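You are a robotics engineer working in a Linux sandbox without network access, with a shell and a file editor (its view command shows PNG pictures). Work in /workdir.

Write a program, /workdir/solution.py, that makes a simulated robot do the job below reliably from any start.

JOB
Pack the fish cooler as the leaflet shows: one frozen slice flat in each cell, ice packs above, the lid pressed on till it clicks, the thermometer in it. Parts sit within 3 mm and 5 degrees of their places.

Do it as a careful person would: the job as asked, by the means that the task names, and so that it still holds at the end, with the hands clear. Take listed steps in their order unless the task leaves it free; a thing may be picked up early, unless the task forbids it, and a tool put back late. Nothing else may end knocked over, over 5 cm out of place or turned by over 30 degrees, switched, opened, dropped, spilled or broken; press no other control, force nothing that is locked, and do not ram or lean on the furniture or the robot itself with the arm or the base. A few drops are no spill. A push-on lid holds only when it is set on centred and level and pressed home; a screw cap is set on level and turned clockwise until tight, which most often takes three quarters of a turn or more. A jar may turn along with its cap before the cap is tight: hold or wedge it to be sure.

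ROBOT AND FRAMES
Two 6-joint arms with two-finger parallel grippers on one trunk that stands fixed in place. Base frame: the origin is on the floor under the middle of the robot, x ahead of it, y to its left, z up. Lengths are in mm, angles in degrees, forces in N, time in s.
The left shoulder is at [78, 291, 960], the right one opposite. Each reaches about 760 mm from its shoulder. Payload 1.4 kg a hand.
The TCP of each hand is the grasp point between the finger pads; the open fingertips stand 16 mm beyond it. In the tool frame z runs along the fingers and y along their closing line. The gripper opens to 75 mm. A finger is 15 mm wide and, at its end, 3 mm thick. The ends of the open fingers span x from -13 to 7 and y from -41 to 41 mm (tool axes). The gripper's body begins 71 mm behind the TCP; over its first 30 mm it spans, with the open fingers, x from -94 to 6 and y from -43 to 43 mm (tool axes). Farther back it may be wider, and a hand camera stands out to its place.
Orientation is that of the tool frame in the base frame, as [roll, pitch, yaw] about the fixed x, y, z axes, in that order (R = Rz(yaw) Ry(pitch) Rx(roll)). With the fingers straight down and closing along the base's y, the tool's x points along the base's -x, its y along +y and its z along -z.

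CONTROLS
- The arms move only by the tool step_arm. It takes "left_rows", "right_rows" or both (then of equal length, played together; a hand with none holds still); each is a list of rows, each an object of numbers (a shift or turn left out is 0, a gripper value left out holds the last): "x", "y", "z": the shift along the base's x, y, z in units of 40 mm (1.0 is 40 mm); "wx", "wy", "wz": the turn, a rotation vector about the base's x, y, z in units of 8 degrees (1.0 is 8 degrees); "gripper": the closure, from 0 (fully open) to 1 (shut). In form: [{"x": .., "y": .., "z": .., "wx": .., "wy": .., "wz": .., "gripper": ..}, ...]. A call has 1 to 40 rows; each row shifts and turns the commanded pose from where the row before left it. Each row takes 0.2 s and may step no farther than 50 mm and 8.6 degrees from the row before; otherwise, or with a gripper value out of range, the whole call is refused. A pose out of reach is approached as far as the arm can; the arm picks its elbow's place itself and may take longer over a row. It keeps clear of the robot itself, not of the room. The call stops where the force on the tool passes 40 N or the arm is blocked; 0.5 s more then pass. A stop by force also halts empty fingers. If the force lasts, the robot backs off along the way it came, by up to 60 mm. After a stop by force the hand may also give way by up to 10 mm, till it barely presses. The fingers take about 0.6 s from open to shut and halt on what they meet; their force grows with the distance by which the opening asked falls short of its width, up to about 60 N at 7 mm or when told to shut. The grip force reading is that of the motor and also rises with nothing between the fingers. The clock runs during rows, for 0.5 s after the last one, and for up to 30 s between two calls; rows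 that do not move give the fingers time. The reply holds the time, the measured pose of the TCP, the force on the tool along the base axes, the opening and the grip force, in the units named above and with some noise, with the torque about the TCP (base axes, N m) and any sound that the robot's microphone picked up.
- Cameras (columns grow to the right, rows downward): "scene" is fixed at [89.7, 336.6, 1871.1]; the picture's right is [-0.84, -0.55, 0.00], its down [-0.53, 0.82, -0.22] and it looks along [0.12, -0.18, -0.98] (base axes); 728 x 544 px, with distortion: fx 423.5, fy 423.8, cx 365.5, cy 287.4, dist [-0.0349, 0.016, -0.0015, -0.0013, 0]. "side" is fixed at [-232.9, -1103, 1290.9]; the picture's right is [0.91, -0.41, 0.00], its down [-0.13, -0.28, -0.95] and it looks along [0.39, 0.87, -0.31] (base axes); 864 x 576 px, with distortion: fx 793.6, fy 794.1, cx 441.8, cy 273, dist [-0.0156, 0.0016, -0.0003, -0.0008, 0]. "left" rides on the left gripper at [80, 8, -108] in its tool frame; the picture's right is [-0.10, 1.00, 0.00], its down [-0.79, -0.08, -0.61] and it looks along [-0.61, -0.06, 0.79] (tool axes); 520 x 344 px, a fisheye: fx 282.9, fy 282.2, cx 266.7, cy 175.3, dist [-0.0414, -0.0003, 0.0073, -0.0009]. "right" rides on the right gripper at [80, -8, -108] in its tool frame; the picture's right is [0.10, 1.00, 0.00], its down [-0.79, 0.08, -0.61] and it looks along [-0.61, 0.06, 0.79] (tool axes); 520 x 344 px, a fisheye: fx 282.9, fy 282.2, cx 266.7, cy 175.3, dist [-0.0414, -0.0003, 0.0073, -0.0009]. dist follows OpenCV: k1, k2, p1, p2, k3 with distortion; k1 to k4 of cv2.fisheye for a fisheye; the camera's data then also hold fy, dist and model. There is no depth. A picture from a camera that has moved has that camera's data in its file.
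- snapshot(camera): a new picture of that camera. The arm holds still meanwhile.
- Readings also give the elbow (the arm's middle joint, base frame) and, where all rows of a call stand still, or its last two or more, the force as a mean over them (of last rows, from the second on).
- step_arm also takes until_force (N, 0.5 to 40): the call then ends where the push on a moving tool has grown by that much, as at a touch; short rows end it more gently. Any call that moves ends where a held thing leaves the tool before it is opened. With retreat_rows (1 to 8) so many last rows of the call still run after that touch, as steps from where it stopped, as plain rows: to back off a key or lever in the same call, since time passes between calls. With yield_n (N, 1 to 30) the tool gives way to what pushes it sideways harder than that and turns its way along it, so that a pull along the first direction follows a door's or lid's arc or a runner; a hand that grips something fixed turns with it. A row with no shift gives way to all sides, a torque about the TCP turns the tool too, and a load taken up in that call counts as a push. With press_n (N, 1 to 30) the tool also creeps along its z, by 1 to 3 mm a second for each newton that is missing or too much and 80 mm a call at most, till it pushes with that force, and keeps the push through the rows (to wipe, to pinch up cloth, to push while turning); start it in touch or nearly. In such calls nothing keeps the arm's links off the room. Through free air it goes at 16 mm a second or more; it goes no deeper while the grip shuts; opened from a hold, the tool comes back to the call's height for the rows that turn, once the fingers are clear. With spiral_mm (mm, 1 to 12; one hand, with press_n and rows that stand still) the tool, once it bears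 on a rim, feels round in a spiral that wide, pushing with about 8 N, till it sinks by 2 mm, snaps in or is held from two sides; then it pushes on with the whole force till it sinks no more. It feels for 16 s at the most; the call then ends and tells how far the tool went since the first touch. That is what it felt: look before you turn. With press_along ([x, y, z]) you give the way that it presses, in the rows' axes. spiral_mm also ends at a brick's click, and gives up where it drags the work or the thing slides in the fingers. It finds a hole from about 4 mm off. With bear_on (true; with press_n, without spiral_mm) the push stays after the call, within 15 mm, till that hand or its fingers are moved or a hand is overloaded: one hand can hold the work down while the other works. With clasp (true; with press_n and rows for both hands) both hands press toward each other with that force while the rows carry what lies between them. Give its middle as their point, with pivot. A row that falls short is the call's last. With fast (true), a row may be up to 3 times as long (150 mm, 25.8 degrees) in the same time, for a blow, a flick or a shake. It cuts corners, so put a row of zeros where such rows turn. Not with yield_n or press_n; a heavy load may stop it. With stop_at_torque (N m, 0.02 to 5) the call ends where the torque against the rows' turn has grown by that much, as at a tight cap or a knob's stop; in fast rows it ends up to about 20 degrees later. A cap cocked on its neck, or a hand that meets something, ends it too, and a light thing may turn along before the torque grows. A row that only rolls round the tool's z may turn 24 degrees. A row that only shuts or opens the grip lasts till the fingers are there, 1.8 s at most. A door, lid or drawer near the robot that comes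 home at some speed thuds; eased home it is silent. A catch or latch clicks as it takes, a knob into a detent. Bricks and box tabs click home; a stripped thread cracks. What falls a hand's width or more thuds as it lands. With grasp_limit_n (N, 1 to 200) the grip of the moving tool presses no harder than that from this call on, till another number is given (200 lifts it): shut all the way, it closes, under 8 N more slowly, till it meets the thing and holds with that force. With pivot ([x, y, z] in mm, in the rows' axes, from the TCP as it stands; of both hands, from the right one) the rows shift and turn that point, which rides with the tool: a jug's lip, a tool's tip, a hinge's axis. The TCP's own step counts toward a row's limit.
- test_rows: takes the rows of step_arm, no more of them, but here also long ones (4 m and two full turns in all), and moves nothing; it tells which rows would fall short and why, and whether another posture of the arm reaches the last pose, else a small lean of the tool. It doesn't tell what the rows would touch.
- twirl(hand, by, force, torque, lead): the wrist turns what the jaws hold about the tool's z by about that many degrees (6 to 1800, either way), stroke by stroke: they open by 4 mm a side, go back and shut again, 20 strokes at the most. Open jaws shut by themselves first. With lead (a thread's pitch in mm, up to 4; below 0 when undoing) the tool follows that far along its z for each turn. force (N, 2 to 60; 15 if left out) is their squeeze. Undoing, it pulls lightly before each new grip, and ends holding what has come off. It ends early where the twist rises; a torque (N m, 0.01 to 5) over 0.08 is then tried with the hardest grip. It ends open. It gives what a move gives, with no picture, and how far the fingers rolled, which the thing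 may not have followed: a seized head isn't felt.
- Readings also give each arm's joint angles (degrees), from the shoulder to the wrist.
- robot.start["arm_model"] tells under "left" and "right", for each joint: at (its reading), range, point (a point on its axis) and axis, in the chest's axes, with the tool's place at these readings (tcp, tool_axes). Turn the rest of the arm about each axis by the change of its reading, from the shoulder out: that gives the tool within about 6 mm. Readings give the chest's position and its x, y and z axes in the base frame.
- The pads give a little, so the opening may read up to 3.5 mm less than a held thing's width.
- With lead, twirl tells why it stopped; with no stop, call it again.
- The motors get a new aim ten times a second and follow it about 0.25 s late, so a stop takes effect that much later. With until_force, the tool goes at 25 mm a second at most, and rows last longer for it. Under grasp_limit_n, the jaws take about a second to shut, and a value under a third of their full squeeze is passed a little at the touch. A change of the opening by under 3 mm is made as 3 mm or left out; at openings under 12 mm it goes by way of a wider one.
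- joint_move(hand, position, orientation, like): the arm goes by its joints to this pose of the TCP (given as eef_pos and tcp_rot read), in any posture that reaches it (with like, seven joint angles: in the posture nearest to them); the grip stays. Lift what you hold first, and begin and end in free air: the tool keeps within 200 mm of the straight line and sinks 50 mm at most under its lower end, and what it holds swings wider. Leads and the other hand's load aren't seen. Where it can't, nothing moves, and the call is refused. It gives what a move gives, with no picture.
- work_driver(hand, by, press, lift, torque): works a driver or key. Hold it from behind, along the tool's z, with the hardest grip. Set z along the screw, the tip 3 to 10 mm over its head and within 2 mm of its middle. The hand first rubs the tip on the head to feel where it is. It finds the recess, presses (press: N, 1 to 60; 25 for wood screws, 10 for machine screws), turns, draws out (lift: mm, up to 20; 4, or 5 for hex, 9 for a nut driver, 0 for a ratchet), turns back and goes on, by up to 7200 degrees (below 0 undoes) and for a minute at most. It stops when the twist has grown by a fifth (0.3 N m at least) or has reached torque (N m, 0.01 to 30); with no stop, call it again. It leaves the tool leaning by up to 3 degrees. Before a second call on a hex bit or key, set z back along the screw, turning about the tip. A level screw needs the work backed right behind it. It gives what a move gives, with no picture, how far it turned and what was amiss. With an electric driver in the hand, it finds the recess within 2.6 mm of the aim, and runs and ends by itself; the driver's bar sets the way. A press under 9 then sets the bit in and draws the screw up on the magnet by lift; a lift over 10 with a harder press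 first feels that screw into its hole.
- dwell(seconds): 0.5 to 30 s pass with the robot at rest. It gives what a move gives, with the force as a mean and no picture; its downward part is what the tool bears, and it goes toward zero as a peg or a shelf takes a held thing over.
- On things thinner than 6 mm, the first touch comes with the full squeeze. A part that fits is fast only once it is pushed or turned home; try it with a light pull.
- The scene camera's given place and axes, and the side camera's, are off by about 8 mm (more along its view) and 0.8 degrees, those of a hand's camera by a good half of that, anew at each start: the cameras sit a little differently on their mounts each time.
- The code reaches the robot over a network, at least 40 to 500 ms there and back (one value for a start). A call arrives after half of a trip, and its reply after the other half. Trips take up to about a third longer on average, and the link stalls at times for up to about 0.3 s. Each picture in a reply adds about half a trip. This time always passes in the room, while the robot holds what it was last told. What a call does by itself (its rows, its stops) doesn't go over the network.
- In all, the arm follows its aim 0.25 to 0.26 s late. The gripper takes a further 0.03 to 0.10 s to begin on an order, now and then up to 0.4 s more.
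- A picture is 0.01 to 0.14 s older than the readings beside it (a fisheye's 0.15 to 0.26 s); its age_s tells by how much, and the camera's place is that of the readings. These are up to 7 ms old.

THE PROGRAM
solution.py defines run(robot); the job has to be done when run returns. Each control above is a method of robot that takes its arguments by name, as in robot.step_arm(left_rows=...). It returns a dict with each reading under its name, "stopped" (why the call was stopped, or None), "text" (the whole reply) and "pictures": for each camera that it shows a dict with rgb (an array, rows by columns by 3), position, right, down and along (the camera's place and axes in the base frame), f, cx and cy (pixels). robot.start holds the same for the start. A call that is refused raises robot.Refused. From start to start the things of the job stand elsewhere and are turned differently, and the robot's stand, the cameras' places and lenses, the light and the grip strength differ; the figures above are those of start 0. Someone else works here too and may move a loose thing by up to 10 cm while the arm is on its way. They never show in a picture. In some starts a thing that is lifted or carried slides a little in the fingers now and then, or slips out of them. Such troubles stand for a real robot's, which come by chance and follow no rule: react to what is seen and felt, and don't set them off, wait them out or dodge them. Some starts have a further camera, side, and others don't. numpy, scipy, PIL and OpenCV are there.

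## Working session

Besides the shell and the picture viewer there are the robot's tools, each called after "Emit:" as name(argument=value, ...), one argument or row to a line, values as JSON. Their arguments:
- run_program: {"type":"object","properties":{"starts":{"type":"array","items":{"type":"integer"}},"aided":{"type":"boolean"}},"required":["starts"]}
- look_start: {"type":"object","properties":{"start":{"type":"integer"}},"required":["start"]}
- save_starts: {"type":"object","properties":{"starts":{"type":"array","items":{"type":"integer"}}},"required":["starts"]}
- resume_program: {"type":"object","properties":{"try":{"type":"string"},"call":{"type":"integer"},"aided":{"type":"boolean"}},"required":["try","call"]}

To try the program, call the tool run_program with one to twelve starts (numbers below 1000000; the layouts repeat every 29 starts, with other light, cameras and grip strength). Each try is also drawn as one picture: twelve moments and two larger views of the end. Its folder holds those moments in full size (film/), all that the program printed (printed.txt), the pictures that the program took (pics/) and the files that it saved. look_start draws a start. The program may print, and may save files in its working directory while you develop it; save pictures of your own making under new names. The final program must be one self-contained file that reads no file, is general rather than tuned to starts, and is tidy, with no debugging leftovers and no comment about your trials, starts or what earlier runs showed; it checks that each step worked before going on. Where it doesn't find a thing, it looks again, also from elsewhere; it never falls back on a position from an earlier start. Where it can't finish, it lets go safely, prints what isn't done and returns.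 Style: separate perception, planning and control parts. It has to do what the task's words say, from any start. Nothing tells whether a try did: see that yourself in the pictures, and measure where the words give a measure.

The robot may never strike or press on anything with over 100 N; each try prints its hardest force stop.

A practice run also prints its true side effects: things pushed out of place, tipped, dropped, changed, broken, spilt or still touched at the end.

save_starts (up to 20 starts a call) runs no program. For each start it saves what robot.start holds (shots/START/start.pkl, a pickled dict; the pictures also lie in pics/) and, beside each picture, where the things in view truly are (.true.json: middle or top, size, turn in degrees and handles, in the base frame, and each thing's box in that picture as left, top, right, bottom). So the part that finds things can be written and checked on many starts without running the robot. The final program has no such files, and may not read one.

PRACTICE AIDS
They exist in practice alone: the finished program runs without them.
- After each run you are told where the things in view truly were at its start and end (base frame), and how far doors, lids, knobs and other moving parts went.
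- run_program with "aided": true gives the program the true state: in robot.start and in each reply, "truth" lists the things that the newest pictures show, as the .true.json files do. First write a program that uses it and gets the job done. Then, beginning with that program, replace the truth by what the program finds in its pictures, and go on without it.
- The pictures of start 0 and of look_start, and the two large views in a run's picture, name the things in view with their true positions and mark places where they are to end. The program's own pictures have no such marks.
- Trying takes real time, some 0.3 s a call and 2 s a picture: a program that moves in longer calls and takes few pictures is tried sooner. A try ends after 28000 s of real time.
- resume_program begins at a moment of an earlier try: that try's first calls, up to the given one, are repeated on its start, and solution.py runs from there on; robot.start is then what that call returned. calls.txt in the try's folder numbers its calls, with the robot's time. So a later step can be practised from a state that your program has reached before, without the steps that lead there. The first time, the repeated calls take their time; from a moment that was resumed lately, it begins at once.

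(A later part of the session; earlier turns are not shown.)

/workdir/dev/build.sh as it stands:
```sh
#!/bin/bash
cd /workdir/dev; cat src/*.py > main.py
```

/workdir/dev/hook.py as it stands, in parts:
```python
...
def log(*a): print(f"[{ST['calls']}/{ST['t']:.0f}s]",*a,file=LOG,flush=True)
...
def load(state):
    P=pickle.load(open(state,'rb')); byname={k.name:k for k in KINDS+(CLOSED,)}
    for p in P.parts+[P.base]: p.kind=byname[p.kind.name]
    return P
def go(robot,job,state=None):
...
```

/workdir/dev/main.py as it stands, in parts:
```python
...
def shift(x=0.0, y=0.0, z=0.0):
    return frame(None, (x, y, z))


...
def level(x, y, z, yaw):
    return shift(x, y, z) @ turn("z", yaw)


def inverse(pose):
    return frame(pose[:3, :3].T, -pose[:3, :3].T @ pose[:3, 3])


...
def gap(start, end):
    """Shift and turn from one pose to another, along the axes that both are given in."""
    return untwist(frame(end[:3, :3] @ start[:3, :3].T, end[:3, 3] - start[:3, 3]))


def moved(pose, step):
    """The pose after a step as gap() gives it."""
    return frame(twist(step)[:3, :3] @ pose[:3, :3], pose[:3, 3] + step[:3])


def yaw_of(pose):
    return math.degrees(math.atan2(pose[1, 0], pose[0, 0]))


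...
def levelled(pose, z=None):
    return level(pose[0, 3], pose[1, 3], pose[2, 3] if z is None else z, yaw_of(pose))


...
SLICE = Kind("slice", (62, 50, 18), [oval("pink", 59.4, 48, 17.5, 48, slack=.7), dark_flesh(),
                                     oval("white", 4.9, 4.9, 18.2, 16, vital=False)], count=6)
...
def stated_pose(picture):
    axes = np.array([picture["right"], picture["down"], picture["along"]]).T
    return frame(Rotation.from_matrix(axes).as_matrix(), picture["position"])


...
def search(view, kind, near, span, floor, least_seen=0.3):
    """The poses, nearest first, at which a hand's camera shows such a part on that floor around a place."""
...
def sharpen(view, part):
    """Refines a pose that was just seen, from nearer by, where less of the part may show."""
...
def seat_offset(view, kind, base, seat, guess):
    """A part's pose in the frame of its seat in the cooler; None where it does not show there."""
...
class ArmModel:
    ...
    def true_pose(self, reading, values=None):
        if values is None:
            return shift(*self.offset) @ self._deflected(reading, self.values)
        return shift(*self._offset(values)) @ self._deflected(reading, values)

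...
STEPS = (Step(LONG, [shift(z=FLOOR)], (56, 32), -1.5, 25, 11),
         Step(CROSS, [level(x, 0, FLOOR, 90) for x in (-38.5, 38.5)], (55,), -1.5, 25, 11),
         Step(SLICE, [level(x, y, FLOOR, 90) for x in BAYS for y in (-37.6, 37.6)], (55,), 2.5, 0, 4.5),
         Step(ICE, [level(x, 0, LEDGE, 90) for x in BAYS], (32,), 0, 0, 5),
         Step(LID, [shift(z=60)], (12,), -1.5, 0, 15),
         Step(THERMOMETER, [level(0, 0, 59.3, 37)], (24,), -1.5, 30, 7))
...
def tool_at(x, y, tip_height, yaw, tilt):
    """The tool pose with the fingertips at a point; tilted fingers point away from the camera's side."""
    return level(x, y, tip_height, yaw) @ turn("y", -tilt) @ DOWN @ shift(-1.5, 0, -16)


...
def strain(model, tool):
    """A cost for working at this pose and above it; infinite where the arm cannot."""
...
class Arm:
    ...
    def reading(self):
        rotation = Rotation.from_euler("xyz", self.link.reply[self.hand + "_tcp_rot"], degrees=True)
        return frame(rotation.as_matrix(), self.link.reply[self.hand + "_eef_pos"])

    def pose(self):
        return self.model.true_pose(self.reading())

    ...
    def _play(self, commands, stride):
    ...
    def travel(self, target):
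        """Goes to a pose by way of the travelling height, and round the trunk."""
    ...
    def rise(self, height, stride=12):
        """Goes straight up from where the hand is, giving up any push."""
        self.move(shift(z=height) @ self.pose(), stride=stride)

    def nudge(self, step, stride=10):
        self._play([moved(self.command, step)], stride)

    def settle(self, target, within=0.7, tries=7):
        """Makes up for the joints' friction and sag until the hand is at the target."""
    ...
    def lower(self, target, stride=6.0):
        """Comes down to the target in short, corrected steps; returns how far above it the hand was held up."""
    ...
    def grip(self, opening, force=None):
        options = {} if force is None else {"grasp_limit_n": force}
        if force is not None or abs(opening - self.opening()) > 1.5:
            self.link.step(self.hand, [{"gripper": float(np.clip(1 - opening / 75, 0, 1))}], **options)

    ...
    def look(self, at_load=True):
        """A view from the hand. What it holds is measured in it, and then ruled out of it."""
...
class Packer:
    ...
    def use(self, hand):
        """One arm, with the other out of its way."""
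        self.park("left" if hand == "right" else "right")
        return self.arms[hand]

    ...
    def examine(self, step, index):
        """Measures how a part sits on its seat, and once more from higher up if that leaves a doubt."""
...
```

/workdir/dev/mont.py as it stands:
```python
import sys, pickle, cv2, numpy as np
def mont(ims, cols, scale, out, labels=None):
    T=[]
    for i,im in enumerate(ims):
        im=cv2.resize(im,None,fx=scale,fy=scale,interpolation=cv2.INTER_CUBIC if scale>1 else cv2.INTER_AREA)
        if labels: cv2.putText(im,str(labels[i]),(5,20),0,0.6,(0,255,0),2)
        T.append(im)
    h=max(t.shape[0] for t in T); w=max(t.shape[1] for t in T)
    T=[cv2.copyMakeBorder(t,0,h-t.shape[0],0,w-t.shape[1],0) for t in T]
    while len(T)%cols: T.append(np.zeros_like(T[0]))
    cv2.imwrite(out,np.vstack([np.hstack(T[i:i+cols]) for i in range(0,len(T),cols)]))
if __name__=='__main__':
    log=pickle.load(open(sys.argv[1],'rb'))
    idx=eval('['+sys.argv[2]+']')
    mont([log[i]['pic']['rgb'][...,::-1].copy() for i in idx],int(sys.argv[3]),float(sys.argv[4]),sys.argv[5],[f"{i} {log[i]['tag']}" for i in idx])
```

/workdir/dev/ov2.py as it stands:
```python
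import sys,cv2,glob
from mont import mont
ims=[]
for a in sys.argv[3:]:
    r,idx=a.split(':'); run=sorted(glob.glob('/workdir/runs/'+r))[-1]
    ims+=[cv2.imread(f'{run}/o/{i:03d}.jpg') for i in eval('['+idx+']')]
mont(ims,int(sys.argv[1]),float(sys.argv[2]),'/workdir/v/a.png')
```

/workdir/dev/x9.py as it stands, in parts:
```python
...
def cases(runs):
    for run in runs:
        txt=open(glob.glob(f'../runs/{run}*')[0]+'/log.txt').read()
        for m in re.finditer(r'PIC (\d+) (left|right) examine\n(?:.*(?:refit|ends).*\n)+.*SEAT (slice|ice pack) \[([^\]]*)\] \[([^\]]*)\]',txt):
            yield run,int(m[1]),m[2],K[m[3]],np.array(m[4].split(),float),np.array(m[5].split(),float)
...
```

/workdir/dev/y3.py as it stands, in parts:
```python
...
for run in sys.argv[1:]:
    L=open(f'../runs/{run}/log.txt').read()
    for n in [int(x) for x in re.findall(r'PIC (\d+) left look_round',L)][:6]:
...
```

View /workdir/v/a.png

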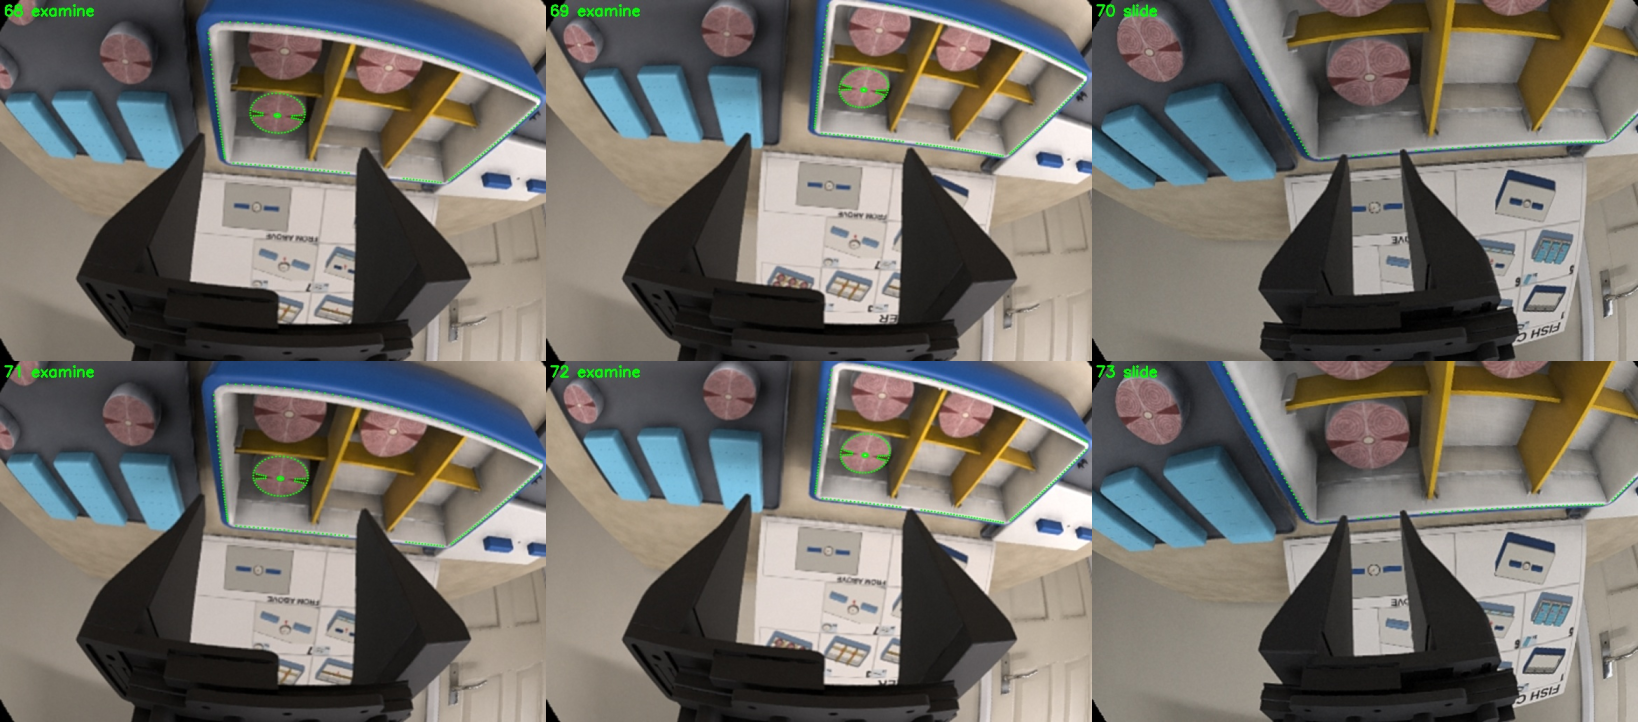

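```bash
cd /workdir/dev && cat > y4.py <<'EOF'
"""first placements of slices: load correction vs seat error (in the goal's frame, x toward the camera side)"""
import sys,re,glob,pickle
from main import *
np.set_printoptions(precision=1,suppress=True,linewidth=220)
nums=lambda s: np.array([float(x) for x in re.findall(r'-?\d+\.?\d*',s)])
K=sys.argv[1]; R=[]
for run in sys.argv[2:]:
  for r in sorted(glob.glob('../runs/'+run)):
    L=open(r+'/log.txt').read().split('\n'); cur=None
    for l in L:
        body=l.split('] ',1)[-1]
        if 'MOVE '+K in body: cur=dict(move=body,loads=[],pic=None) if 'None' not in body else None
        elif 'MOVE' in body: cur=None
        elif cur is None: continue
        elif body.startswith('PIC') and 'place' in body: cur['pic']=int(body.split()[1])
        elif body.strip().startswith('load') and 'NONE' not in body: cur['loads'].append(nums(body[body.index('['):]))
        elif 'SEAT' in body and 'None' not in body and cur['loads']:
            seat,off=[nums(x) for x in re.findall(r'\[([^\]]*)\]',body)[:2]]
            d=pickle.load(open(f"{r}/raw/{cur['pic']:03d}.pkl",'rb')); m=d['model']
            tool=m.true_pose(stated_pose(d['pic'])@inverse(m.stated_mount))
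            S=d['base']@level(seat[0],seat[1],12,90); sg=np.sign(S[:3,0]@tool[:3,0])
            part=tool@d['load'][1]; sp=np.sign(part[:3,0]@tool[:3,0])
            ld=sum(cur['loads']); tilt=float(re.search(r'tilt (\S+)',cur['move']).group(1))
            row=np.r_[tilt,seat,sg*off[0],off[1],off[5],sp*ld[0],ld[2],sp*ld[4]]
            print(r[8:].ljust(12),cur['move'].split()[2 if K=='slice' else 3][0],row); R.append(row); cur=None
R=np.array(R); print('mean',R.mean(0),'sd',R.std(0))
ok=abs(R[:,7])<3.5
print('no slip: mean',R[ok].mean(0),'sd',R[ok].std(0)); print(np.corrcoef(R[ok].T)[3:5].round(2).tolist())
for x in (-76.7,0,76.7): print(x,R[abs(R[:,1]-x)<1][:,4].mean().round(2),R[abs(R[:,1]-x)<1][:,4].std().round(2))
EOF
python3 y4.py slice '017*' '018*' '019*'
```

```text
017_start0   l [ 10.  -76.7 -37.6   0.5  -1.9  -0.8  -0.2   0.6   0.5]
017_start0   l [ 15.    0.  -37.6   2.1   0.7  -1.3   0.2   0.    0.2]
017_start0   l [ 0.   0.  37.6  1.  -0.9  0.2  1.   0.4  1.6]
017_start0   l [ 4.  76.7 37.6  1.   0.4  0.7  2.  -0.6  0.8]
017_start0   r [ 20.  -76.7  37.6   0.2   0.3   0.1  -1.3  -0.2   1. ]
017_start0   l [ 10.   76.7 -37.6   0.2   0.3   0.1  -1.6   2.1   1.8]
017_start1   l [ 10.  -76.7 -37.6  -0.7   0.4   0.3   0.4  -1.2   2.3]
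017_start1   l [ 10.  -76.7  37.6  -0.3  -2.7  -1.1  -0.1   0.3   0.7]
017_start1   l [ 10.    0.  -37.6  -3.7   0.5  -0.1   0.4   0.   -0.1]
017_start1   l [15.   0.  37.6  1.5 -1.7 -0.7 -1.  -0.4  1.7]
017_start1   l [ 0.  76.7 37.6 -0.9 -0.2 -0.5 -0.4  0.3  0.2]
017_start1   l [  0.   76.7 -37.6  -2.5  -0.1  -0.8   0.4   1.1   0.6]
017_start28  l [ 4.   0.  37.6 -0.  -1.6  0.3  0.5  0.  -0.9]
017_start28  l [ 0.  76.7 37.6  1.   0.6  0.9  0.3  0.9 -0. ]
017_start28  r [  4.  -76.7  37.6  -0.7   0.5   0.5  -0.9   0.    1. ]
017_start28  r [ 10.  -76.7 -37.6   0.4  -1.1   0.4   0.1   0.5   0.2]
017_start28  l [ 15.    0.  -37.6  -2.   -0.1  -0.4  -0.4   0.4  -0.8]
017_start28  l [ 10.   76.7 -37.6   1.1   0.1  -0.3  -1.5   1.1   0.1]
017_start5   l [ 24.  -76.7 -37.6   2.4  -1.   -1.5  -0.4  -0.2   0.6]
017_start5   r [ 28.  -76.7  37.6   0.9  -0.9  -0.   -1.   -0.7   0.1]
017_start5   l [ 20.    0.  -37.6   2.1   0.7  -1.6  -0.2  -0.2   1.1]
017_start5   l [20.   0.  37.6 -0.8  0.   1.3 -0.1 -0.2  1. ]
017_start5   l [ 20.   76.7 -37.6   1.1   0.5  -0.3   0.3  -0.6   0.7]
017_start5   l [28.  76.7 37.6  1.   1.5 -0.7  0.7 -1.5  1.5]
018_start0   l [ 10.    0.  -37.6   1.2  -1.1  -0.    0.4   0.    0.7]
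018_start0   l [15.   0.  37.6  1.9 -1.6 -0.5  0.4  0.5  0.7]
018_start0   l [ 0.  76.7 37.6  1.3  1.4  0.5  0.8  0.3  0.3]
018_start0   l [  0.  -76.7  37.6   1.9  -3.3   0.9   0.1   2.9   0.5]
018_start0   l [ 10.  -76.7 -37.6   4.4  -0.2  -0.2  -0.2   0.9   1.2]
018_start0   l [ 10.   76.7 -37.6   1.5   0.4   0.6  -0.1   1.    2.1]
018_start1   l [ 10.  -76.7 -37.6  -0.7  -1.6   0.1   0.2  -1.6   2.7]
018_start1   l [ 10.  -76.7  37.6   1.4  -1.2  -1.    0.4   0.3   0.9]
018_start1   l [ 10.    0.  -37.6  -5.6  -1.7  -0.5   0.5   0.3  -0.5]
018_start1   l [15.   0.  37.6  2.5 -1.8 -1.  -0.1 -0.6  1.6]
018_start1   l [ 0.  76.7 37.6 -1.3 -0.9  0.1 -0.3  1.3 -0.6]
018_start1   l [  0.   76.7 -37.6  -2.    0.2  -0.7   0.3   2.1   0.3]
018_start16  l [  4.  -76.7  37.6   1.8  -1.4   1.2   0.6   0.3   1.6]
018_start16  l [  4.  -76.7 -37.6   0.9  -0.7  -0.6   0.1   1.2   0.9]
018_start16  l [ 4.   0.  37.6  1.9 -0.3  0.  -0.3  1.6  1.5]
018_start16  l [ 20.    0.  -37.6  -1.2  -0.5   2.2  -0.3   1.1  -0. ]
018_start16  l [ 20.   76.7 -37.6   2.    1.8  -0.8  -0.    0.6   0.8]
018_start16  l [10.  76.7 37.6  4.1  0.3 -0.4 -0.5  1.9  0.7]
018_start24  l [ 10.    0.  -37.6   0.6  -2.   -0.2   0.3   0.4   0.3]
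018_start24  l [10.   0.  37.6  0.3 -0.  -0.   1.2 -0.9  1.1]
018_start24  l [ 15.   76.7 -37.6  -2.7   0.9  -0.8   0.3   0.5   0.8]
018_start24  l [ 28.  -76.7  37.6  -0.1  -1.9   0.6   0.5  -0.4   1.6]
018_start24  r [28.  76.7 37.6 -0.5  2.5 -0.6  0.2  0.6  0.2]
018_start24  l [ 15.  -76.7 -37.6   0.2  -2.   -0.3  -1.3   2.4   1.1]
019_start18  l [ 10.  -76.7  37.6   1.6   0.9  -0.6   0.8  -0.6   0.4]
019_start18  l [15.   0.  37.6  0.8 -0.6 -0.3  0.5  0.1  0.5]
019_start18  l [15.  76.7 37.6  1.8  1.1 -0.3 -0.1  0.   0.4]
019_start18  l [ 20.  -76.7 -37.6   0.5  -1.6  -0.1  -0.1   0.    0.4]
019_start18  l [ 20.    0.  -37.6   2.1  -2.2  -0.6  -0.    1.1   0.5]
019_start18  l [ 20.   76.7 -37.6   2.5   2.1  -0.5  -0.3   0.6   0.2]
019_start26  r [ 15.  -76.7  37.6  -1.1  -0.5  -0.2   0.2   0.2  -0.4]
019_start26  r [28.   0.  37.6 -1.2 -0.   0.4  0.2  0.2  0.1]
019_start26  r [ 28.  -76.7 -37.6  -1.1  -2.    1.    0.3  -0.1  -0.3]
019_start26  l [ 28.    0.  -37.6   0.6  -0.3  -0.4   0.1  -0.2   0.4]
019_start26  l [ 28.   76.7 -37.6   0.9   1.4  -0.5   0.4  -0.7   0.5]
019_start26  l [28.  76.7 37.6  1.9  2.4 -1.2  0.2 -0.2  0.4]
019_start3   l [ 10.  -76.7  37.6   1.8   0.5  -0.3   0.8   0.4  -0. ]
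019_start3   l [ 20.  -76.7 -37.6  -1.   -1.1  -0.4   0.3   0.1   0.8]
019_start3   l [ 28.    0.  -37.6   1.5  -0.2  -0.4  -0.1   0.8   1.6]
019_start3   l [15.   0.  37.6  0.5 -1.5 -0.2  0.5  0.5  1.1]
019_start3   l [10.  76.7 37.6  2.   1.2 -0.2 -0.4  0.7  1.4]
019_start3   l [ 15.   76.7 -37.6   0.4   1.6  -0.1   0.4  -0.4   1.9]
mean [13.6  0.   0.   0.5 -0.3 -0.2  0.1  0.3  0.7] sd [ 8.6 62.6 37.6  1.7  1.3  0.7  0.6  0.9  0.7]
no slip: mean [13.6  0.   0.   0.5 -0.3 -0.2  0.1  0.3  0.7] sd [ 8.6 62.6 37.6  1.7  1.3  0.7  0.6  0.9  0.7]
[[0.08, 0.01, 0.19, 1.0, 0.1, -0.17, -0.09, 0.06, 0.31], [0.17, 0.61, 0.0, 0.1, 1.0, -0.15, 0.07, -0.18, 0.01]]
-76.7 -1.02 1.08
0 -0.74 0.89
76.7 0.89 0.87
```

```bash
cd /workdir/dev && python3 - <<'EOF'
import re
def show(run,k):
    L=open(f'../runs/{run}/log.txt').read().split('\n')
    idx=[i for i,l in enumerate(L) if 'MOVE slice' in l]
    for j in idx:
        e=next(i for i in range(j+1,len(L)) if 'SEAT' in L[i] or 'MOVE' in L[i])
        if k in L[e]:
            s=max(i for i in range(j,e) if 'load' in L[i])
            print('==',run); print(L[j][:150]); print('\n'.join(l[:130] for l in L[s-4:e+1])); return
show('018_start1','[ 5.6'); show('018_start0','[ 4.4'); show('018_start16','[-4.1'); show('018_start0','1.9 -3.3')
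EOF
```

```text
== 018_start1
[317/464s] MOVE slice left tilt 10 cost 1.2 (337.9 76.7 744.0 y-13.0 l0.0) -> (0.0 -37.6 12.0 y90.0 l0.0) seat 2
[331/488s]    refit base m125/125/182 s1.0 (406.3 281.6 740.6 y171.4 l0.1) d[-3.2  1.2  0.4 -0.1  0.   0.2]
[333/490s]    lower 1 [ 0.3 -0.2  1.  -0.1  0.1  0.2] lag 1.0 [0.3, 1.4, -0.3]
[333/490s]    settle 0 [ 0.3 -0.2  1.  -0.1  0.1  0.2] lag 1.0 
[334/490s] PIC 57 left place
[334/490s]    load m33/35/48 s0.2 [-0.2  0.   0.2 -0.   0.   0.1]
[334/490s]    refit base m143/143/182 s1.0 (407.1 279.6 740.6 y171.2 l0.2) d[-1.   1.8 -0.1  0.1  0.  -0.2]
[338/495s]    settle 4 [-0.5  0.2  0.5  0.1  0.   0. ] lag -1.0 
[345/502s]    lower 7 [ 0.   0.2 -0.3  0.1  0.2  0.1] lag 1.5 [0.8, -0.7, 0.3]
[345/502s]    settle 0 [ 0.   0.2 -1.3  0.1  0.2  0.1] lag 1.5 
[346/503s]    lower 1 [0.3 0.1 0.7 0.1 0.1 0.1] lag 1.1 [0.0, -0.7, 0.4]
[347/504s]    grip 54 -> 53.3 0.1
[348/506s] STATE 348 slice
[349/506s]    grip 75 -> 74.9 0.1
[351/508s] PIC 58 left examine
[351/508s]    refit base m153/153/182 s0.3 (406.0 280.0 740.4 y171.2 l0.2) d[ 1.1 -0.2 -0.2 -0.   0.   0. ]
[351/508s]    refit slice m35/35/48 s2.3 (409.2 311.9 752.4 y-99.4 l0.2) d[ 5.6 -1.7  0.1  0.   0.  -0.5]
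[351/508s]   SEAT slice [  0.  -37.6] [ 5.6 -1.7  0.1  0.   0.  -0.5] truth [ 5.5 -1.5  0.  -1. ]
== 018_start0
[447/826s] MOVE slice left tilt 10 cost 1.0 (331.2 -104.9 744.0 y-140.0 l0.0) -> (-76.7 -37.6 12.0 y90.0 l0.0) seat 0
[463/860s]    refit base m152/152/182 s0.6 (414.2 167.3 739.3 y89.6 l0.8) d[ 0.7 -0.2  0.1  0.1  0.2  0.1]
[465/865s]    lower 1 [-0.3 -0.1 -0.2 -0.2  0.2  0.1] lag 3.4 [0.1, -0.4, 0.8]
[465/865s]    settle 0 [-0.3 -0.1 -0.2 -0.2  0.2  0.1] lag 3.4 
[466/865s] PIC 73 left place
[466/865s]    load m31/34/48 s0.2 [-0.   0.   0.1 -0.1  0.2  0.1]
[466/865s]    refit base m68/68/182 s1.3 (413.9 164.7 740.0 y89.3 l0.7) d[-2.6  0.2  0.6  0.  -0.1 -0.3]
[473/876s]    settle 7 [ 1.1 -0.6  0.8 -0.  -0.1  0. ] lag -5.0 
[480/886s]    lower 7 [-0.2  0.1  0.4  0.   0.3 -0.1] lag 1.4 [-0.3, -0.4, 0.7]
[480/886s]    settle 0 [-0.2  0.1 -0.6  0.   0.3 -0.1] lag 1.4 
[481/888s]    lower 1 [ 1.3 -0.8  2.2 -0.2 -0.4 -0.1] lag -0.5 [-0.4, 1.4, 0.0]
[482/889s]    grip 54 -> 52.4 0.0
[483/892s] STATE 483 slice
[484/893s]    grip 75 -> 75.0 0.1
[486/895s] PIC 74 left examine
[486/895s]    refit base m169/169/182 s0.5 (413.8 164.9 739.4 y89.3 l0.6) d[ 0.1  0.2 -0.6 -0.1 -0.  -0. ]
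[486/895s]    refit slice m46/48/48 s1.8 (446.2 88.1 751.4 y179.1 l0.5) d[ 4.4 -0.2 -0.1 -0.   0.1 -0.2]
[486/895s]   SEAT slice [-76.7 -37.6] [ 4.4 -0.2 -0.1 -0.   0.1 -0.2] truth [ 3.3 -1.3  0.   0. ]
== 018_start16
[520/735s] MOVE slice left tilt 10 cost 1.5 (351.3 -60.4 744.0 y-160.0 l0.0) -> (76.7 37.6 12.0 y-90.0 l0.0) seat 5
[537/763s]    refit base m138/138/182 s0.6 (461.6 336.2 740.4 y7.0 l0.2) d[-0.7 -0.7  0.4  0.1  0.2 -0.3]
[540/767s]    lower 2 [-0.2  0.8  1.4  0.3  0.2  0.4] lag 1.5 [0.8, 0.3, 0.5]
[540/767s]    settle 0 [-0.2  0.8  1.4  0.3  0.2  0.4] lag 1.5 
[541/767s] PIC 85 left place
[541/767s]    load m0/36/48 s0.4 [-0.   0.1  0.  -0.   0.1  0. ]
[541/767s]    refit base m68/68/182 s0.9 (461.8 336.8 741.5 y7.0 l0.0) d[ 0.3  0.6  1.  -0.   0.2 -0. ]
[544/770s]    settle 3 [ 0.5  0.4  0.7  0.  -0.1 -0.1] lag -0.5 
[551/777s]    lower 7 [ 2.4 -0.1  2.2  0.1 -0.6  0.3] lag 0.8 [1.3, 0.3, -0.3]
[555/780s]    settle 4 [-0.1 -0.1  1.3  0.   0.2 -0. ] lag -4.0 
[557/783s]    lower 2 [-0.3 -0.3 -0.1 -0.1  0.2 -0. ] lag 0.1 [2.6, -0.2, 0.4]
[558/784s]    grip 54 -> 53.1 0.0
[559/786s] STATE 559 slice
[560/787s]    grip 75 -> 75.1 0.1
[562/789s] PIC 86 left examine
[562/789s]    refit base m168/168/182 s0.9 (462.4 336.8 740.5 y7.1 l0.2) d[ 0.6 -0.1 -1.   0.   0.2  0.1]
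[562/789s]    refit slice m46/48/48 s1.7 (534.1 379.4 752.2 y96.7 l0.2) d[-4.1  0.3 -0.1  0.  -0.  -0.4]
[562/789s]   SEAT slice [76.7 37.6] [-4.1  0.3 -0.1  0.  -0.  -0.4] truth [-4.7  0.1  0.  -1. ]
== 018_start0
[349/656s] MOVE slice left tilt 0 cost 3.2 (259.8 -147.2 744.0 y-1.3 l0.0) -> (-76.7 37.6 12.0 y-90.0 l0.0) seat 1
[368/696s]    refit base m138/138/182 s1.3 (416.5 166.2 738.8 y90.3 l0.5) d[-1.8 -1.   1.   0.   0.3 -0.1]
[371/701s]    lower 2 [-0.   1.   1.1 -0.   0.1  0.3] lag 1.6 [-1.1, 0.5, -0.4]
[374/706s]    settle 3 [-0.3  0.1  1.3 -0.   0.1  0. ] lag -2.0 
[375/706s] PIC 62 left place
[375/706s]    load m31/33/48 s0.5 [-0.4  0.1  0.6  0.  -0.3  0.2]
[375/706s]    refit base m109/109/182 s0.7 (417.0 166.3 739.8 y90.3 l0.5) d[ 0.1 -0.6  1.   0.   0.  -0. ]
[375/706s]    settle 0 [ 0.7  0.2 -0.3 -0.1  0.3 -0.2] lag -2.0 
[382/717s]    lower 7 [ 0.6 -0.2  0.5 -0.1 -0.  -0.1] lag 2.6 [-0.9, 1.1, -0.8]
[382/717s]    settle 0 [ 0.6 -0.2 -0.5 -0.1 -0.  -0.1] lag 2.6 
[384/720s]    lower 2 [-0.  -0.5  1.5 -0.1 -0.1 -0.1] lag 2.9 [-1.6, -0.7, 1.6]
[385/722s]    grip 54 -> 49.6 0.0
[386/724s] STATE 386 slice
[387/725s]    grip 75 -> 75.0 0.0
[389/727s] PIC 63 left examine
[389/727s]    refit base m166/166/182 s1.6 (415.3 166.8 738.5 y89.6 l0.4) d[ 0.5  1.7 -1.3 -0.1  0.4 -0.7]
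[389/727s]    refit slice m37/38/48 s1.5 (375.3 93.7 751.1 y-179.5 l0.4) d[ 1.9 -3.3 -0.   0.   0.   0.9]
[389/727s]   SEAT slice [-76.7  37.6] [ 1.9 -3.3 -0.   0.   0.   0.9] truth [ 1.1 -4.   0.   1. ]
```

```bash
cd /workdir/dev && ./build.sh && ls ../runs/019_start26/state_3* ../runs/019_start26/state_4*; cat > /workdir/solution.py <<'EOF'
import sys; sys.path.insert(0,'/workdir/dev')
import hook
from main import *
def job(self):
    step=STEPS[2]; index=0
    arm, sitter = self.use("left"), self.sitting[step.kind.name][index]
    goal = self.base.pose @ step.seats[index]
    touches = [tool_at(0, 0, step.kind.size[2], yaw, tilt) for yaw in (0, 180) for tilt in (0, 10, 20, 30)]
    touch = min(touches, key=lambda touch: strain(arm.model, goal @ touch) + 3 * touch[2, 2])
    hook.log('EXP tilt',np.degrees(np.arccos(-touch[2,2])))
    arm.grip(26)
    arm.travel(shift(z=45) @ goal @ sitter.offset @ touch)
    sharpen(arm.look(), self.base)
    goal = self.base.pose @ step.seats[index]
    start = goal @ levelled(sitter.offset, 0)
    arm.settle(shift(z=40) @ start @ touch, 1.5)
    arm.lower(shift(z=5) @ start @ touch, 8)
    off=[sitter.offset]
    def meas(tag):
        v=arm.look(); ok=sharpen(v,self.base)
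        o=seat_offset(v,SLICE,self.base,step.seats[index],off[0])
        if o is not None: off[0]=o
        S=self.base.pose@step.seats[index]
        hook.log('EXP',tag,'hand',arm.pose()[:3,3],'lead',gap(arm.reading(),arm.command)[:3],'slice',None if o is None else np.r_[S[:2,:2]@o[:2,3],yaw_of(o)],'base',ok,self.base.pose[:3,3],'F',self.link.reply['left_force'])
    slack = gap(arm.reading(), arm.command); meas('above')
    for depth in (5,11):
        for _ in range(10):
            if gap(arm.reading(), arm.command)[2] > slack[2] - depth: arm.nudge(np.r_[0, 0, -2, 0, 0, 0])
        meas('down %d'%depth)
        for d in ((-1,0),(1,0),(0,-1),(0,1)):
            p0=arm.pose()[:2,3]
            for i in range(8):
                arm.nudge(np.r_[2*np.array(d),0,0,0,0]); meas(str(d))
                if (arm.pose()[:2,3]-p0)@d>3.5: break
            lead=gap(arm.reading(),arm.command); arm.nudge(np.r_[(slack-lead)[:2],0,0,0,0]); meas('relax')
    arm._play([moved(arm.reading(), slack)], 15); meas('ease')
    arm.nudge(np.r_[0, 0, 8, 0, 0, 0], 4); meas('up')
    arm.rise(45); meas('high'); self.examine(step,index)
def run(robot): hook.go(robot,job,'/workdir/runs/019_start26/state_421.pkl')
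EOF
ls ../runs/019_start26/ | tr '\n' ' '
```

```text
../runs/019_start26/state_324.pkl
../runs/019_start26/state_363.pkl
../runs/019_start26/state_391.pkl
../runs/019_start26/state_420.pkl
../runs/019_start26/state_43.pkl
../runs/019_start26/state_449.pkl
../runs/019_start26/state_479.pkl
calls.txt film film.png log.txt main_copy.py mot.pkl o pics printed.txt raw solution.py state_1016.pkl state_1067.pkl state_116.pkl state_119.pkl state_134.pkl state_178.pkl state_184.pkl state_238.pkl state_241.pkl state_280.pkl state_324.pkl state_363.pkl state_391.pkl state_420.pkl state_43.pkl state_449.pkl state_479.pkl state_518.pkl state_550.pkl state_585.pkl state_614.pkl state_62.pkl state_659.pkl state_687.pkl state_735.pkl state_762.pkl state_765.pkl state_803.pkl state_871.pkl state_904.pkl state_951.pkl state_954.pkl state_996.pkl 
```

```bash
sed -i 's/state_421/state_420/' /workdir/solution.py
```

```text
(no output)
```

Emit:
resume_program(
  try="019_start26",
  call=420,
  aided=true,
)

```text
start 26: the program ran to its end; ended at 899 s after 135 calls; force stops 0; side effects: none; picture: runs/020_start26/film.png
truly, at the start (base frame, mm): blue cooler base middle [576.0, 71.0, 771.0], turned -88.0 degrees; long divider middle [471.0, 376.0, 756.0], turned -86.0 degrees; cross divider middle [428.0, 418.0, 765.0], turned -86.0 degrees; cross divider middle [388.0, 416.0, 765.0], turned -86.0 degrees; frozen fish slice middle [406.0, -130.0, 753.0], turned -84.0 degrees; frozen fish slice middle [403.0, -222.0, 753.0], turned -98.0 degrees; frozen fish slice middle [400.0, -314.0, 753.0], turned -89.0 degrees; frozen fish slice middle [489.0, -133.0, 753.0], turned -101.0 degrees; frozen fish slice middle [486.0, -225.0, 753.0], turned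 -87.0 degrees; frozen fish slice middle [483.0, -316.0, 753.0], turned 84.0 degrees; ice pack middle [619.0, -137.0, 754.0], turned -92.0 degrees; ice pack middle [616.0, -229.0, 754.0], turned -92.0 degrees; ice pack middle [613.0, -321.0, 754.0], turned -92.0 degrees; round thermometer middle [417.0, 282.0, 761.0], turned -86.0 degrees; white cooler lid middle [599.0, 384.0, 762.0], turned -86.0 degrees; left fish tray middle [531.0, 380.0, 752.0], turned -86.0 degrees
truly, at the end (base frame, mm): blue cooler base middle [500.0, 73.0, 771.0], turned -88.0 degrees; long divider middle [500.0, 73.0, 764.0], turned -88.0 degrees; cross divider middle [499.0, 111.0, 773.0], turned -178.0 degrees; cross divider middle [502.0, 34.0, 773.0], turned -178.0 degrees; frozen fish slice middle [542.0, 0.0, 761.0], turned -96.0 degrees; frozen fish slice middle [403.0, -222.0, 753.0], turned -98.0 degrees; frozen fish slice middle [465.0, -4.0, 761.0], turned -88.0 degrees; frozen fish slice middle [489.0, -133.0, 753.0], turned -101.0 degrees; frozen fish slice middle [463.0, 72.0, 761.0], turned -88.0 degrees; frozen fish slice middle [483.0, -316.0, 753.0], turned 84.0 degrees; ice pack middle [619.0, -137.0, 754.0], turned -92.0 degrees; ice pack middle [616.0, -229.0, 754.0], turned -92.0 degrees; ice pack middle [613.0, -321.0, 754.0], turned -92.0 degrees; round thermometer middle [417.0, 282.0, 761.0], turned -86.0 degrees; white cooler lid middle [599.0, 384.0, 762.0], turned -86.0 degrees; right fish tray middle [529.0, -226.0, 745.0], turned -92.0 degrees
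```

```bash
cd /workdir/dev && grep -E "EXP|SEAT" ../runs/020_start26/log.txt | grep -E "EXP" | cut -d' ' -f3- | sed 's/  */ /g' | cut -c1-170; grep SEAT ../runs/020_start26/log.txt | tail -2; python3 ov2.py 3 0.7 020_start26:2,3,10,20,40,50
```

```text
tilt 30.000000000000004
above hand [526.2 6.6 789.5] lead [ -2.5 8. -11.1] slice [0.7 1.4 0.5] base True [491.1 80.4 740.2] F [7.8, -4.8, -1.0]
down 5 hand [527.1 7.6 784.6] lead [ -3.3 6.9 -16.2] slice [0.4 1.2 0. ] base True [491.1 80.8 740. ] F [-0.9, 0.4, 2.7]
(-1, 0) hand [526.3 5.9 784.5] lead [ -4.5 8.6 -16.1] slice [ 0.3 1.1 -0.3] base True [490.9 80.4 740.2] F [-2.0, 2.0, 3.9]
(-1, 0) hand [526.4 6.3 784.7] lead [ -6.5 8.2 -16.3] slice [-0.1 0.8 -0.1] base True [490.6 79.9 740.4] F [1.9, -1.5, 3.1]
(-1, 0) hand [526.1 6. 784.8] lead [ -8.2 8.5 -16.4] slice [-0.1 0.6 -0.3] base True [490.2 79.6 740.5] F [1.8, -1.5, 2.5]
(-1, 0) hand [525.9 5.8 784.8] lead [-10. 8.7 -16.4] slice [-0.1 0.8 0.1] base True [490.1 79.4 740.6] F [2.3, -1.5, 3.0]
(-1, 0) hand [525.4 5.6 785.1] lead [-11.5 8.9 -16.7] slice [-0.7 0.5 0.4] base True [489.9 79.2 740.6] F [3.0, -1.5, 2.3]
(-1, 0) hand [525.1 5.4 785.1] lead [-13.1 9.1 -16.7] slice [-0.7 0.6 0.2] base True [489.5 79. 740.7] F [2.7, -0.8, 3.0]
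(-1, 0) hand [524.8 5.3 785. ] lead [-14.8 9.1 -16.7] slice [-0.8 0.6 -0.1] base True [489.2 78.8 740.7] F [2.1, -1.8, 1.9]
(-1, 0) hand [523.6 5.6 785. ] lead [-15.6 8.8 -16.6] slice [-1.7 0.9 -0.2] base True [489.4 78.8 740.7] F [2.6, -0.7, 1.9]
relax hand [526.7 6.4 784.5] lead [ -5.7 7.3 -16.1] slice [-0.2 0.4 0.1] base True [491. 80.3 740.3] F [-2.9, 2.4, 1.9]
(1, 0) hand [527.7 6.3 784.6] lead [ -4.8 7.4 -16.2] slice [0.2 0.4 0.6] base True [491. 80.8 740. ] F [-3.0, 1.5, 1.9]
(1, 0) hand [528.8 6.2 784.6] lead [ -3.9 7.5 -16.2] slice [0.3 0.4 0.1] base True [491.2 80.9 740. ] F [-3.0, 1.2, 2.7]
(1, 0) hand [529.9 5.8 784.6] lead [ -3. 7.9 -16.2] slice [0.5 0.5 0.4] base True [491.3 80.9 740. ] F [-2.5, 1.5, 1.9]
(1, 0) hand [531. 5.6 784.9] lead [ -2.1 8.2 -16.5] slice [0.7 0.4 0.2] base True [491.3 81. 740. ] F [-4.1, 1.3, 2.4]
relax hand [531.1 5.6 784.8] lead [ -2.6 8. -16.4] slice [0.8 0.5 0.1] base True [491.3 81. 740. ] F [-3.1, 1.0, 2.1]
(0, -1) hand [531.7 4.7 784.5] lead [ -3.2 6.9 -16.2] slice [ 0.2 0.2 -0. ] base True [491.3 81.1 740. ] F [-3.4, 1.8, 2.4]
(0, -1) hand [531.9 3.6 784.6] lead [ -3.4 6. -16.3] slice [ 0.3 -0.5 0.5] base False [491.3 81.1 740. ] F [-3.4, 1.3, 2.5]
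(0, -1) hand [532.2 2. 784.8] lead [ -3.8 5.6 -16.5] slice [-0. -1.5 -0.1] base False [491.3 81.1 740. ] F [-3.5, 3.1, 1.8]
relax hand [532.9 3.1 784.7] lead [ -3.2 6.9 -16.4] slice [-0.1 -1. -0. ] base False [491.3 81.1 740. ] F [-2.4, 1.0, 1.4]
(0, 1) hand [533.7 3.7 784.7] lead [ -4. 8.3 -16.4] slice [ 0.4 -0. 0.1] base True [491.3 81.2 739.9] F [1.8, -2.8, 3.7]
(0, 1) hand [533.8 4. 784.7] lead [ -4.1 10. -16.4] slice [0.8 0.3 0. ] base True [491.3 80.9 740.1] F [0.1, -2.1, 2.9]
(0, 1) hand [533.8 4.2 784.8] lead [ -4.1 11.8 -16.5] slice [ 1.1 0.4 -0.2] base True [491.3 81.2 739.9] F [0.3, -2.2, 3.3]
(0, 1) hand [533.7 4.6 784.4] lead [ -3.9 13.4 -16.2] slice [ 0.8 0.3 -0.2] base True [491.3 81.3 739.9] F [-0.2, -1.5, 3.2]
(0, 1) hand [533.8 4.9 784.7] lead [ -4. 15. -16.5] slice [ 1.4 0.8 -0.7] base True [491.3 81.1 739.9] F [0.9, -1.5, 3.1]
(0, 1) hand [534. 5.4 784.9] lead [ -4.3 16.5 -16.7] slice [ 1.2 0.9 -0.9] base True [491.2 81.5 739.7] F [2.1, -2.8, 2.6]
(0, 1) hand [534.6 7. 785.3] lead [ -4.9 16.9 -17.1] slice [ 1.4 2.5 -2.3] base True [491.3 81.4 739.8] F [5.5, -6.9, 1.5]
relax hand [535.3 6.2 784.6] lead [ -3.2 8.9 -16.4] slice [ 0.8 2. -3.1] base True [491.3 81.1 740. ] F [-4.4, 2.6, 1.2]
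down 11 hand [536.1 5.8 784. ] lead [ -4. 9.3 -23.8] slice [ 0.3 1.5 -3.2] base True [491.3 81. 740. ] F [-1.7, 0.3, 5.2]
(-1, 0) hand [535.8 5. 784. ] lead [ -5.7 10.1 -23.8] slice [-0.1 1.4 -3.4] base True [491.3 81. 740. ] F [-0.1, -1.9, 5.7]
(-1, 0) hand [535.6 4.8 784. ] lead [ -7.5 10.3 -23.8] slice [-0.1 1.5 -3.5] base True [491.3 80.8 740.1] F [1.0, -1.4, 4.4]
(-1, 0) hand [535.4 4.3 784.4] lead [ -9.2 10.8 -24.2] slice [-0.6 1.1 -3.7] base True [491.3 80.6 740.2] F [1.0, -0.7, 4.3]
(-1, 0) hand [535.2 3.9 784.5] lead [-11. 11.2 -24.3] slice [-1.4 0.7 -3.9] base True [491.3 80.5 740.2] F [3.4, -4.0, 4.9]
(-1, 0) hand [534.8 3.6 784.2] lead [-12.6 11.4 -24.1] slice [-1.6 0.9 -4.4] base True [491.3 80. 740.5] F [1.8, -1.5, 4.1]
(-1, 0) hand [534.4 3.1 784.3] lead [-14.1 11.9 -24.2] slice [-2.2 0.5 -4.4] base True [491.3 79.8 740.6] F [1.1, -1.8, 4.9]
(-1, 0) hand [534.3 3.1 784.3] lead [-16. 11.9 -24.2] slice [-2.2 0.6 -4.5] base True [491.3 79.8 740.6] F [3.0, -1.7, 4.1]
(-1, 0) hand [534. 2.9 784.4] lead [-17.7 12.1 -24.3] slice [-2.9 0.2 -4.4] base True [491.3 79.8 740.6] F [2.5, -1.2, 3.1]
relax hand [536.6 3.9 783.9] lead [ -5.3 7.1 -23.7] slice [-0.3 0.9 -4.5] base True [491.3 81.1 740. ] F [-7.8, 4.7, 3.9]
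(1, 0) hand [538. 4.1 784.1] lead [ -4.7 6.9 -23.9] slice [-0.1 1.1 -4.6] base False [491.3 81.1 740. ] F [-3.7, 0.7, 2.9]
(1, 0) hand [539.4 3.3 784. ] lead [ -4.1 7.7 -23.8] slice [ 0.2 1.2 -4.6] base False [491.3 81.1 740. ] F [-3.7, 2.1, 3.6]
(1, 0) hand [540.8 2.8 783.8] lead [ -3.5 8.3 -23.7] slice [ 0.4 1.2 -4.7] base False [491.3 81.1 740. ] F [-4.3, 1.1, 2.6]
relax hand [541.9 2.3 783.9] lead [ -3.7 8.5 -23.8] slice [ 0.8 0.7 -4.6] base True [491.2 81.5 739.8] F [-3.5, 0.9, 3.7]
(0, -1) hand [542.7 1.4 784. ] lead [ -4.5 7.4 -23.9] slice [ 0.3 0.2 -4.4] base False [491.2 81.5 739.8] F [-4.2, 2.0, 2.2]
(0, -1) hand [543.4 -0.2 783.8] lead [ -5.2 7. -23.7] slice [ 0.3 -0.3 -4.5] base False [491.2 81.5 739.8] F [-2.9, 3.4, 4.1]
(0, -1) hand [543.4 -2. 783.8] lead [ -5.2 6.8 -23.8] slice [-0.4 -1.6 -4.8] base False [491.2 81.5 739.8] F [-3.6, 2.8, 2.9]
relax hand [545.9 -1.5 784. ] lead [ -5. 7.5 -24. ] slice [ 0.7 -0.3 -4.6] base False [491.2 81.5 739.8] F [-3.6, 2.4, 3.1]
(0, 1) hand [547.1 -1.2 783.9] lead [ -6.2 9.2 -23.9] slice [ 0.8 0.1 -4.9] base False [491.2 81.5 739.8] F [0.8, -0.8, 4.2]
(0, 1) hand [547.1 -1. 783.8] lead [ -6.2 11. -23.9] slice [ 1. 0.4 -5.1] base False [491.2 81.5 739.8] F [0.0, -1.8, 4.8]
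(0, 1) hand [547.2 -0.8 783.8] lead [ -6.3 12.8 -23.9] slice [ 1.1 0.5 -5.4] base False [491.2 81.5 739.8] F [0.8, -1.9, 5.8]
(0, 1) hand [547.1 -0.7 784. ] lead [ -6.2 14.7 -24.1] slice [ 1. 1. -5.7] base False [491.2 81.5 739.8] F [0.1, -2.3, 4.4]
(0, 1) hand [547.2 -0.2 784.1] lead [ -6.3 16.2 -24.2] slice [ 1.3 1. -5.8] base False [491.2 81.5 739.8] F [0.5, -1.6, 4.6]
(0, 1) hand [547.2 0.1 783.9] lead [ -6.3 17.9 -24. ] slice [ 1.6 1.4 -6.2] base False [491.2 81.5 739.8] F [-0.1, -2.4, 5.1]
(0, 1) hand [547.3 0.4 784. ] lead [ -6.4 19.6 -24.1] slice [ 1.6 1.8 -6.4] base False [491.2 81.5 739.8] F [0.6, -2.5, 4.8]
(0, 1) hand [547.6 0.8 784.1] lead [ -6.7 21.1 -24.3] slice [ 1.4 2.1 -6.7] base False [491.2 81.5 739.8] F [0.9, -1.8, 4.5]
relax hand [549.9 -1.2 784. ] lead [ -4.9 10.1 -24.1] slice [ 1.4 0.8 -7.4] base False [491.2 81.5 739.8] F [-4.2, 2.8, 3.0]
ease hand [550.6 -1.2 785. ] lead [ -3.2 8. -12.2] slice [ 2.5 1.3 -7.5] base False [491.2 81.5 739.8] F [-1.0, 1.0, 1.0]
up hand [549. 0.4 786.6] lead [-1.6 6.4 -5.7] slice [ 2.8 2.3 -7.3] base True [491.3 80.6 740.2] F [-2.4, 0.7, 0.6]
high hand [547.6 -0. 826.1] lead [-0.8 5.8 -0.9] slice [ 1.9 2.1 -7.2] base True [491.4 79.8 740.4] F [10.1, -7.1, 0.0]
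[553/896s]   SEAT slice [-76.7 -37.6] [-2.9 -2.1  0.1 -0.   0.  -7. ] truth [-1.8 -2.3  0.  -8. ]
[555/898s]   SEAT slice [-76.7 -37.6] [-2.8 -2.1  0.  -0.  -0.  -7.2] truth [-1.8 -2.3  0.  -8. ]
```

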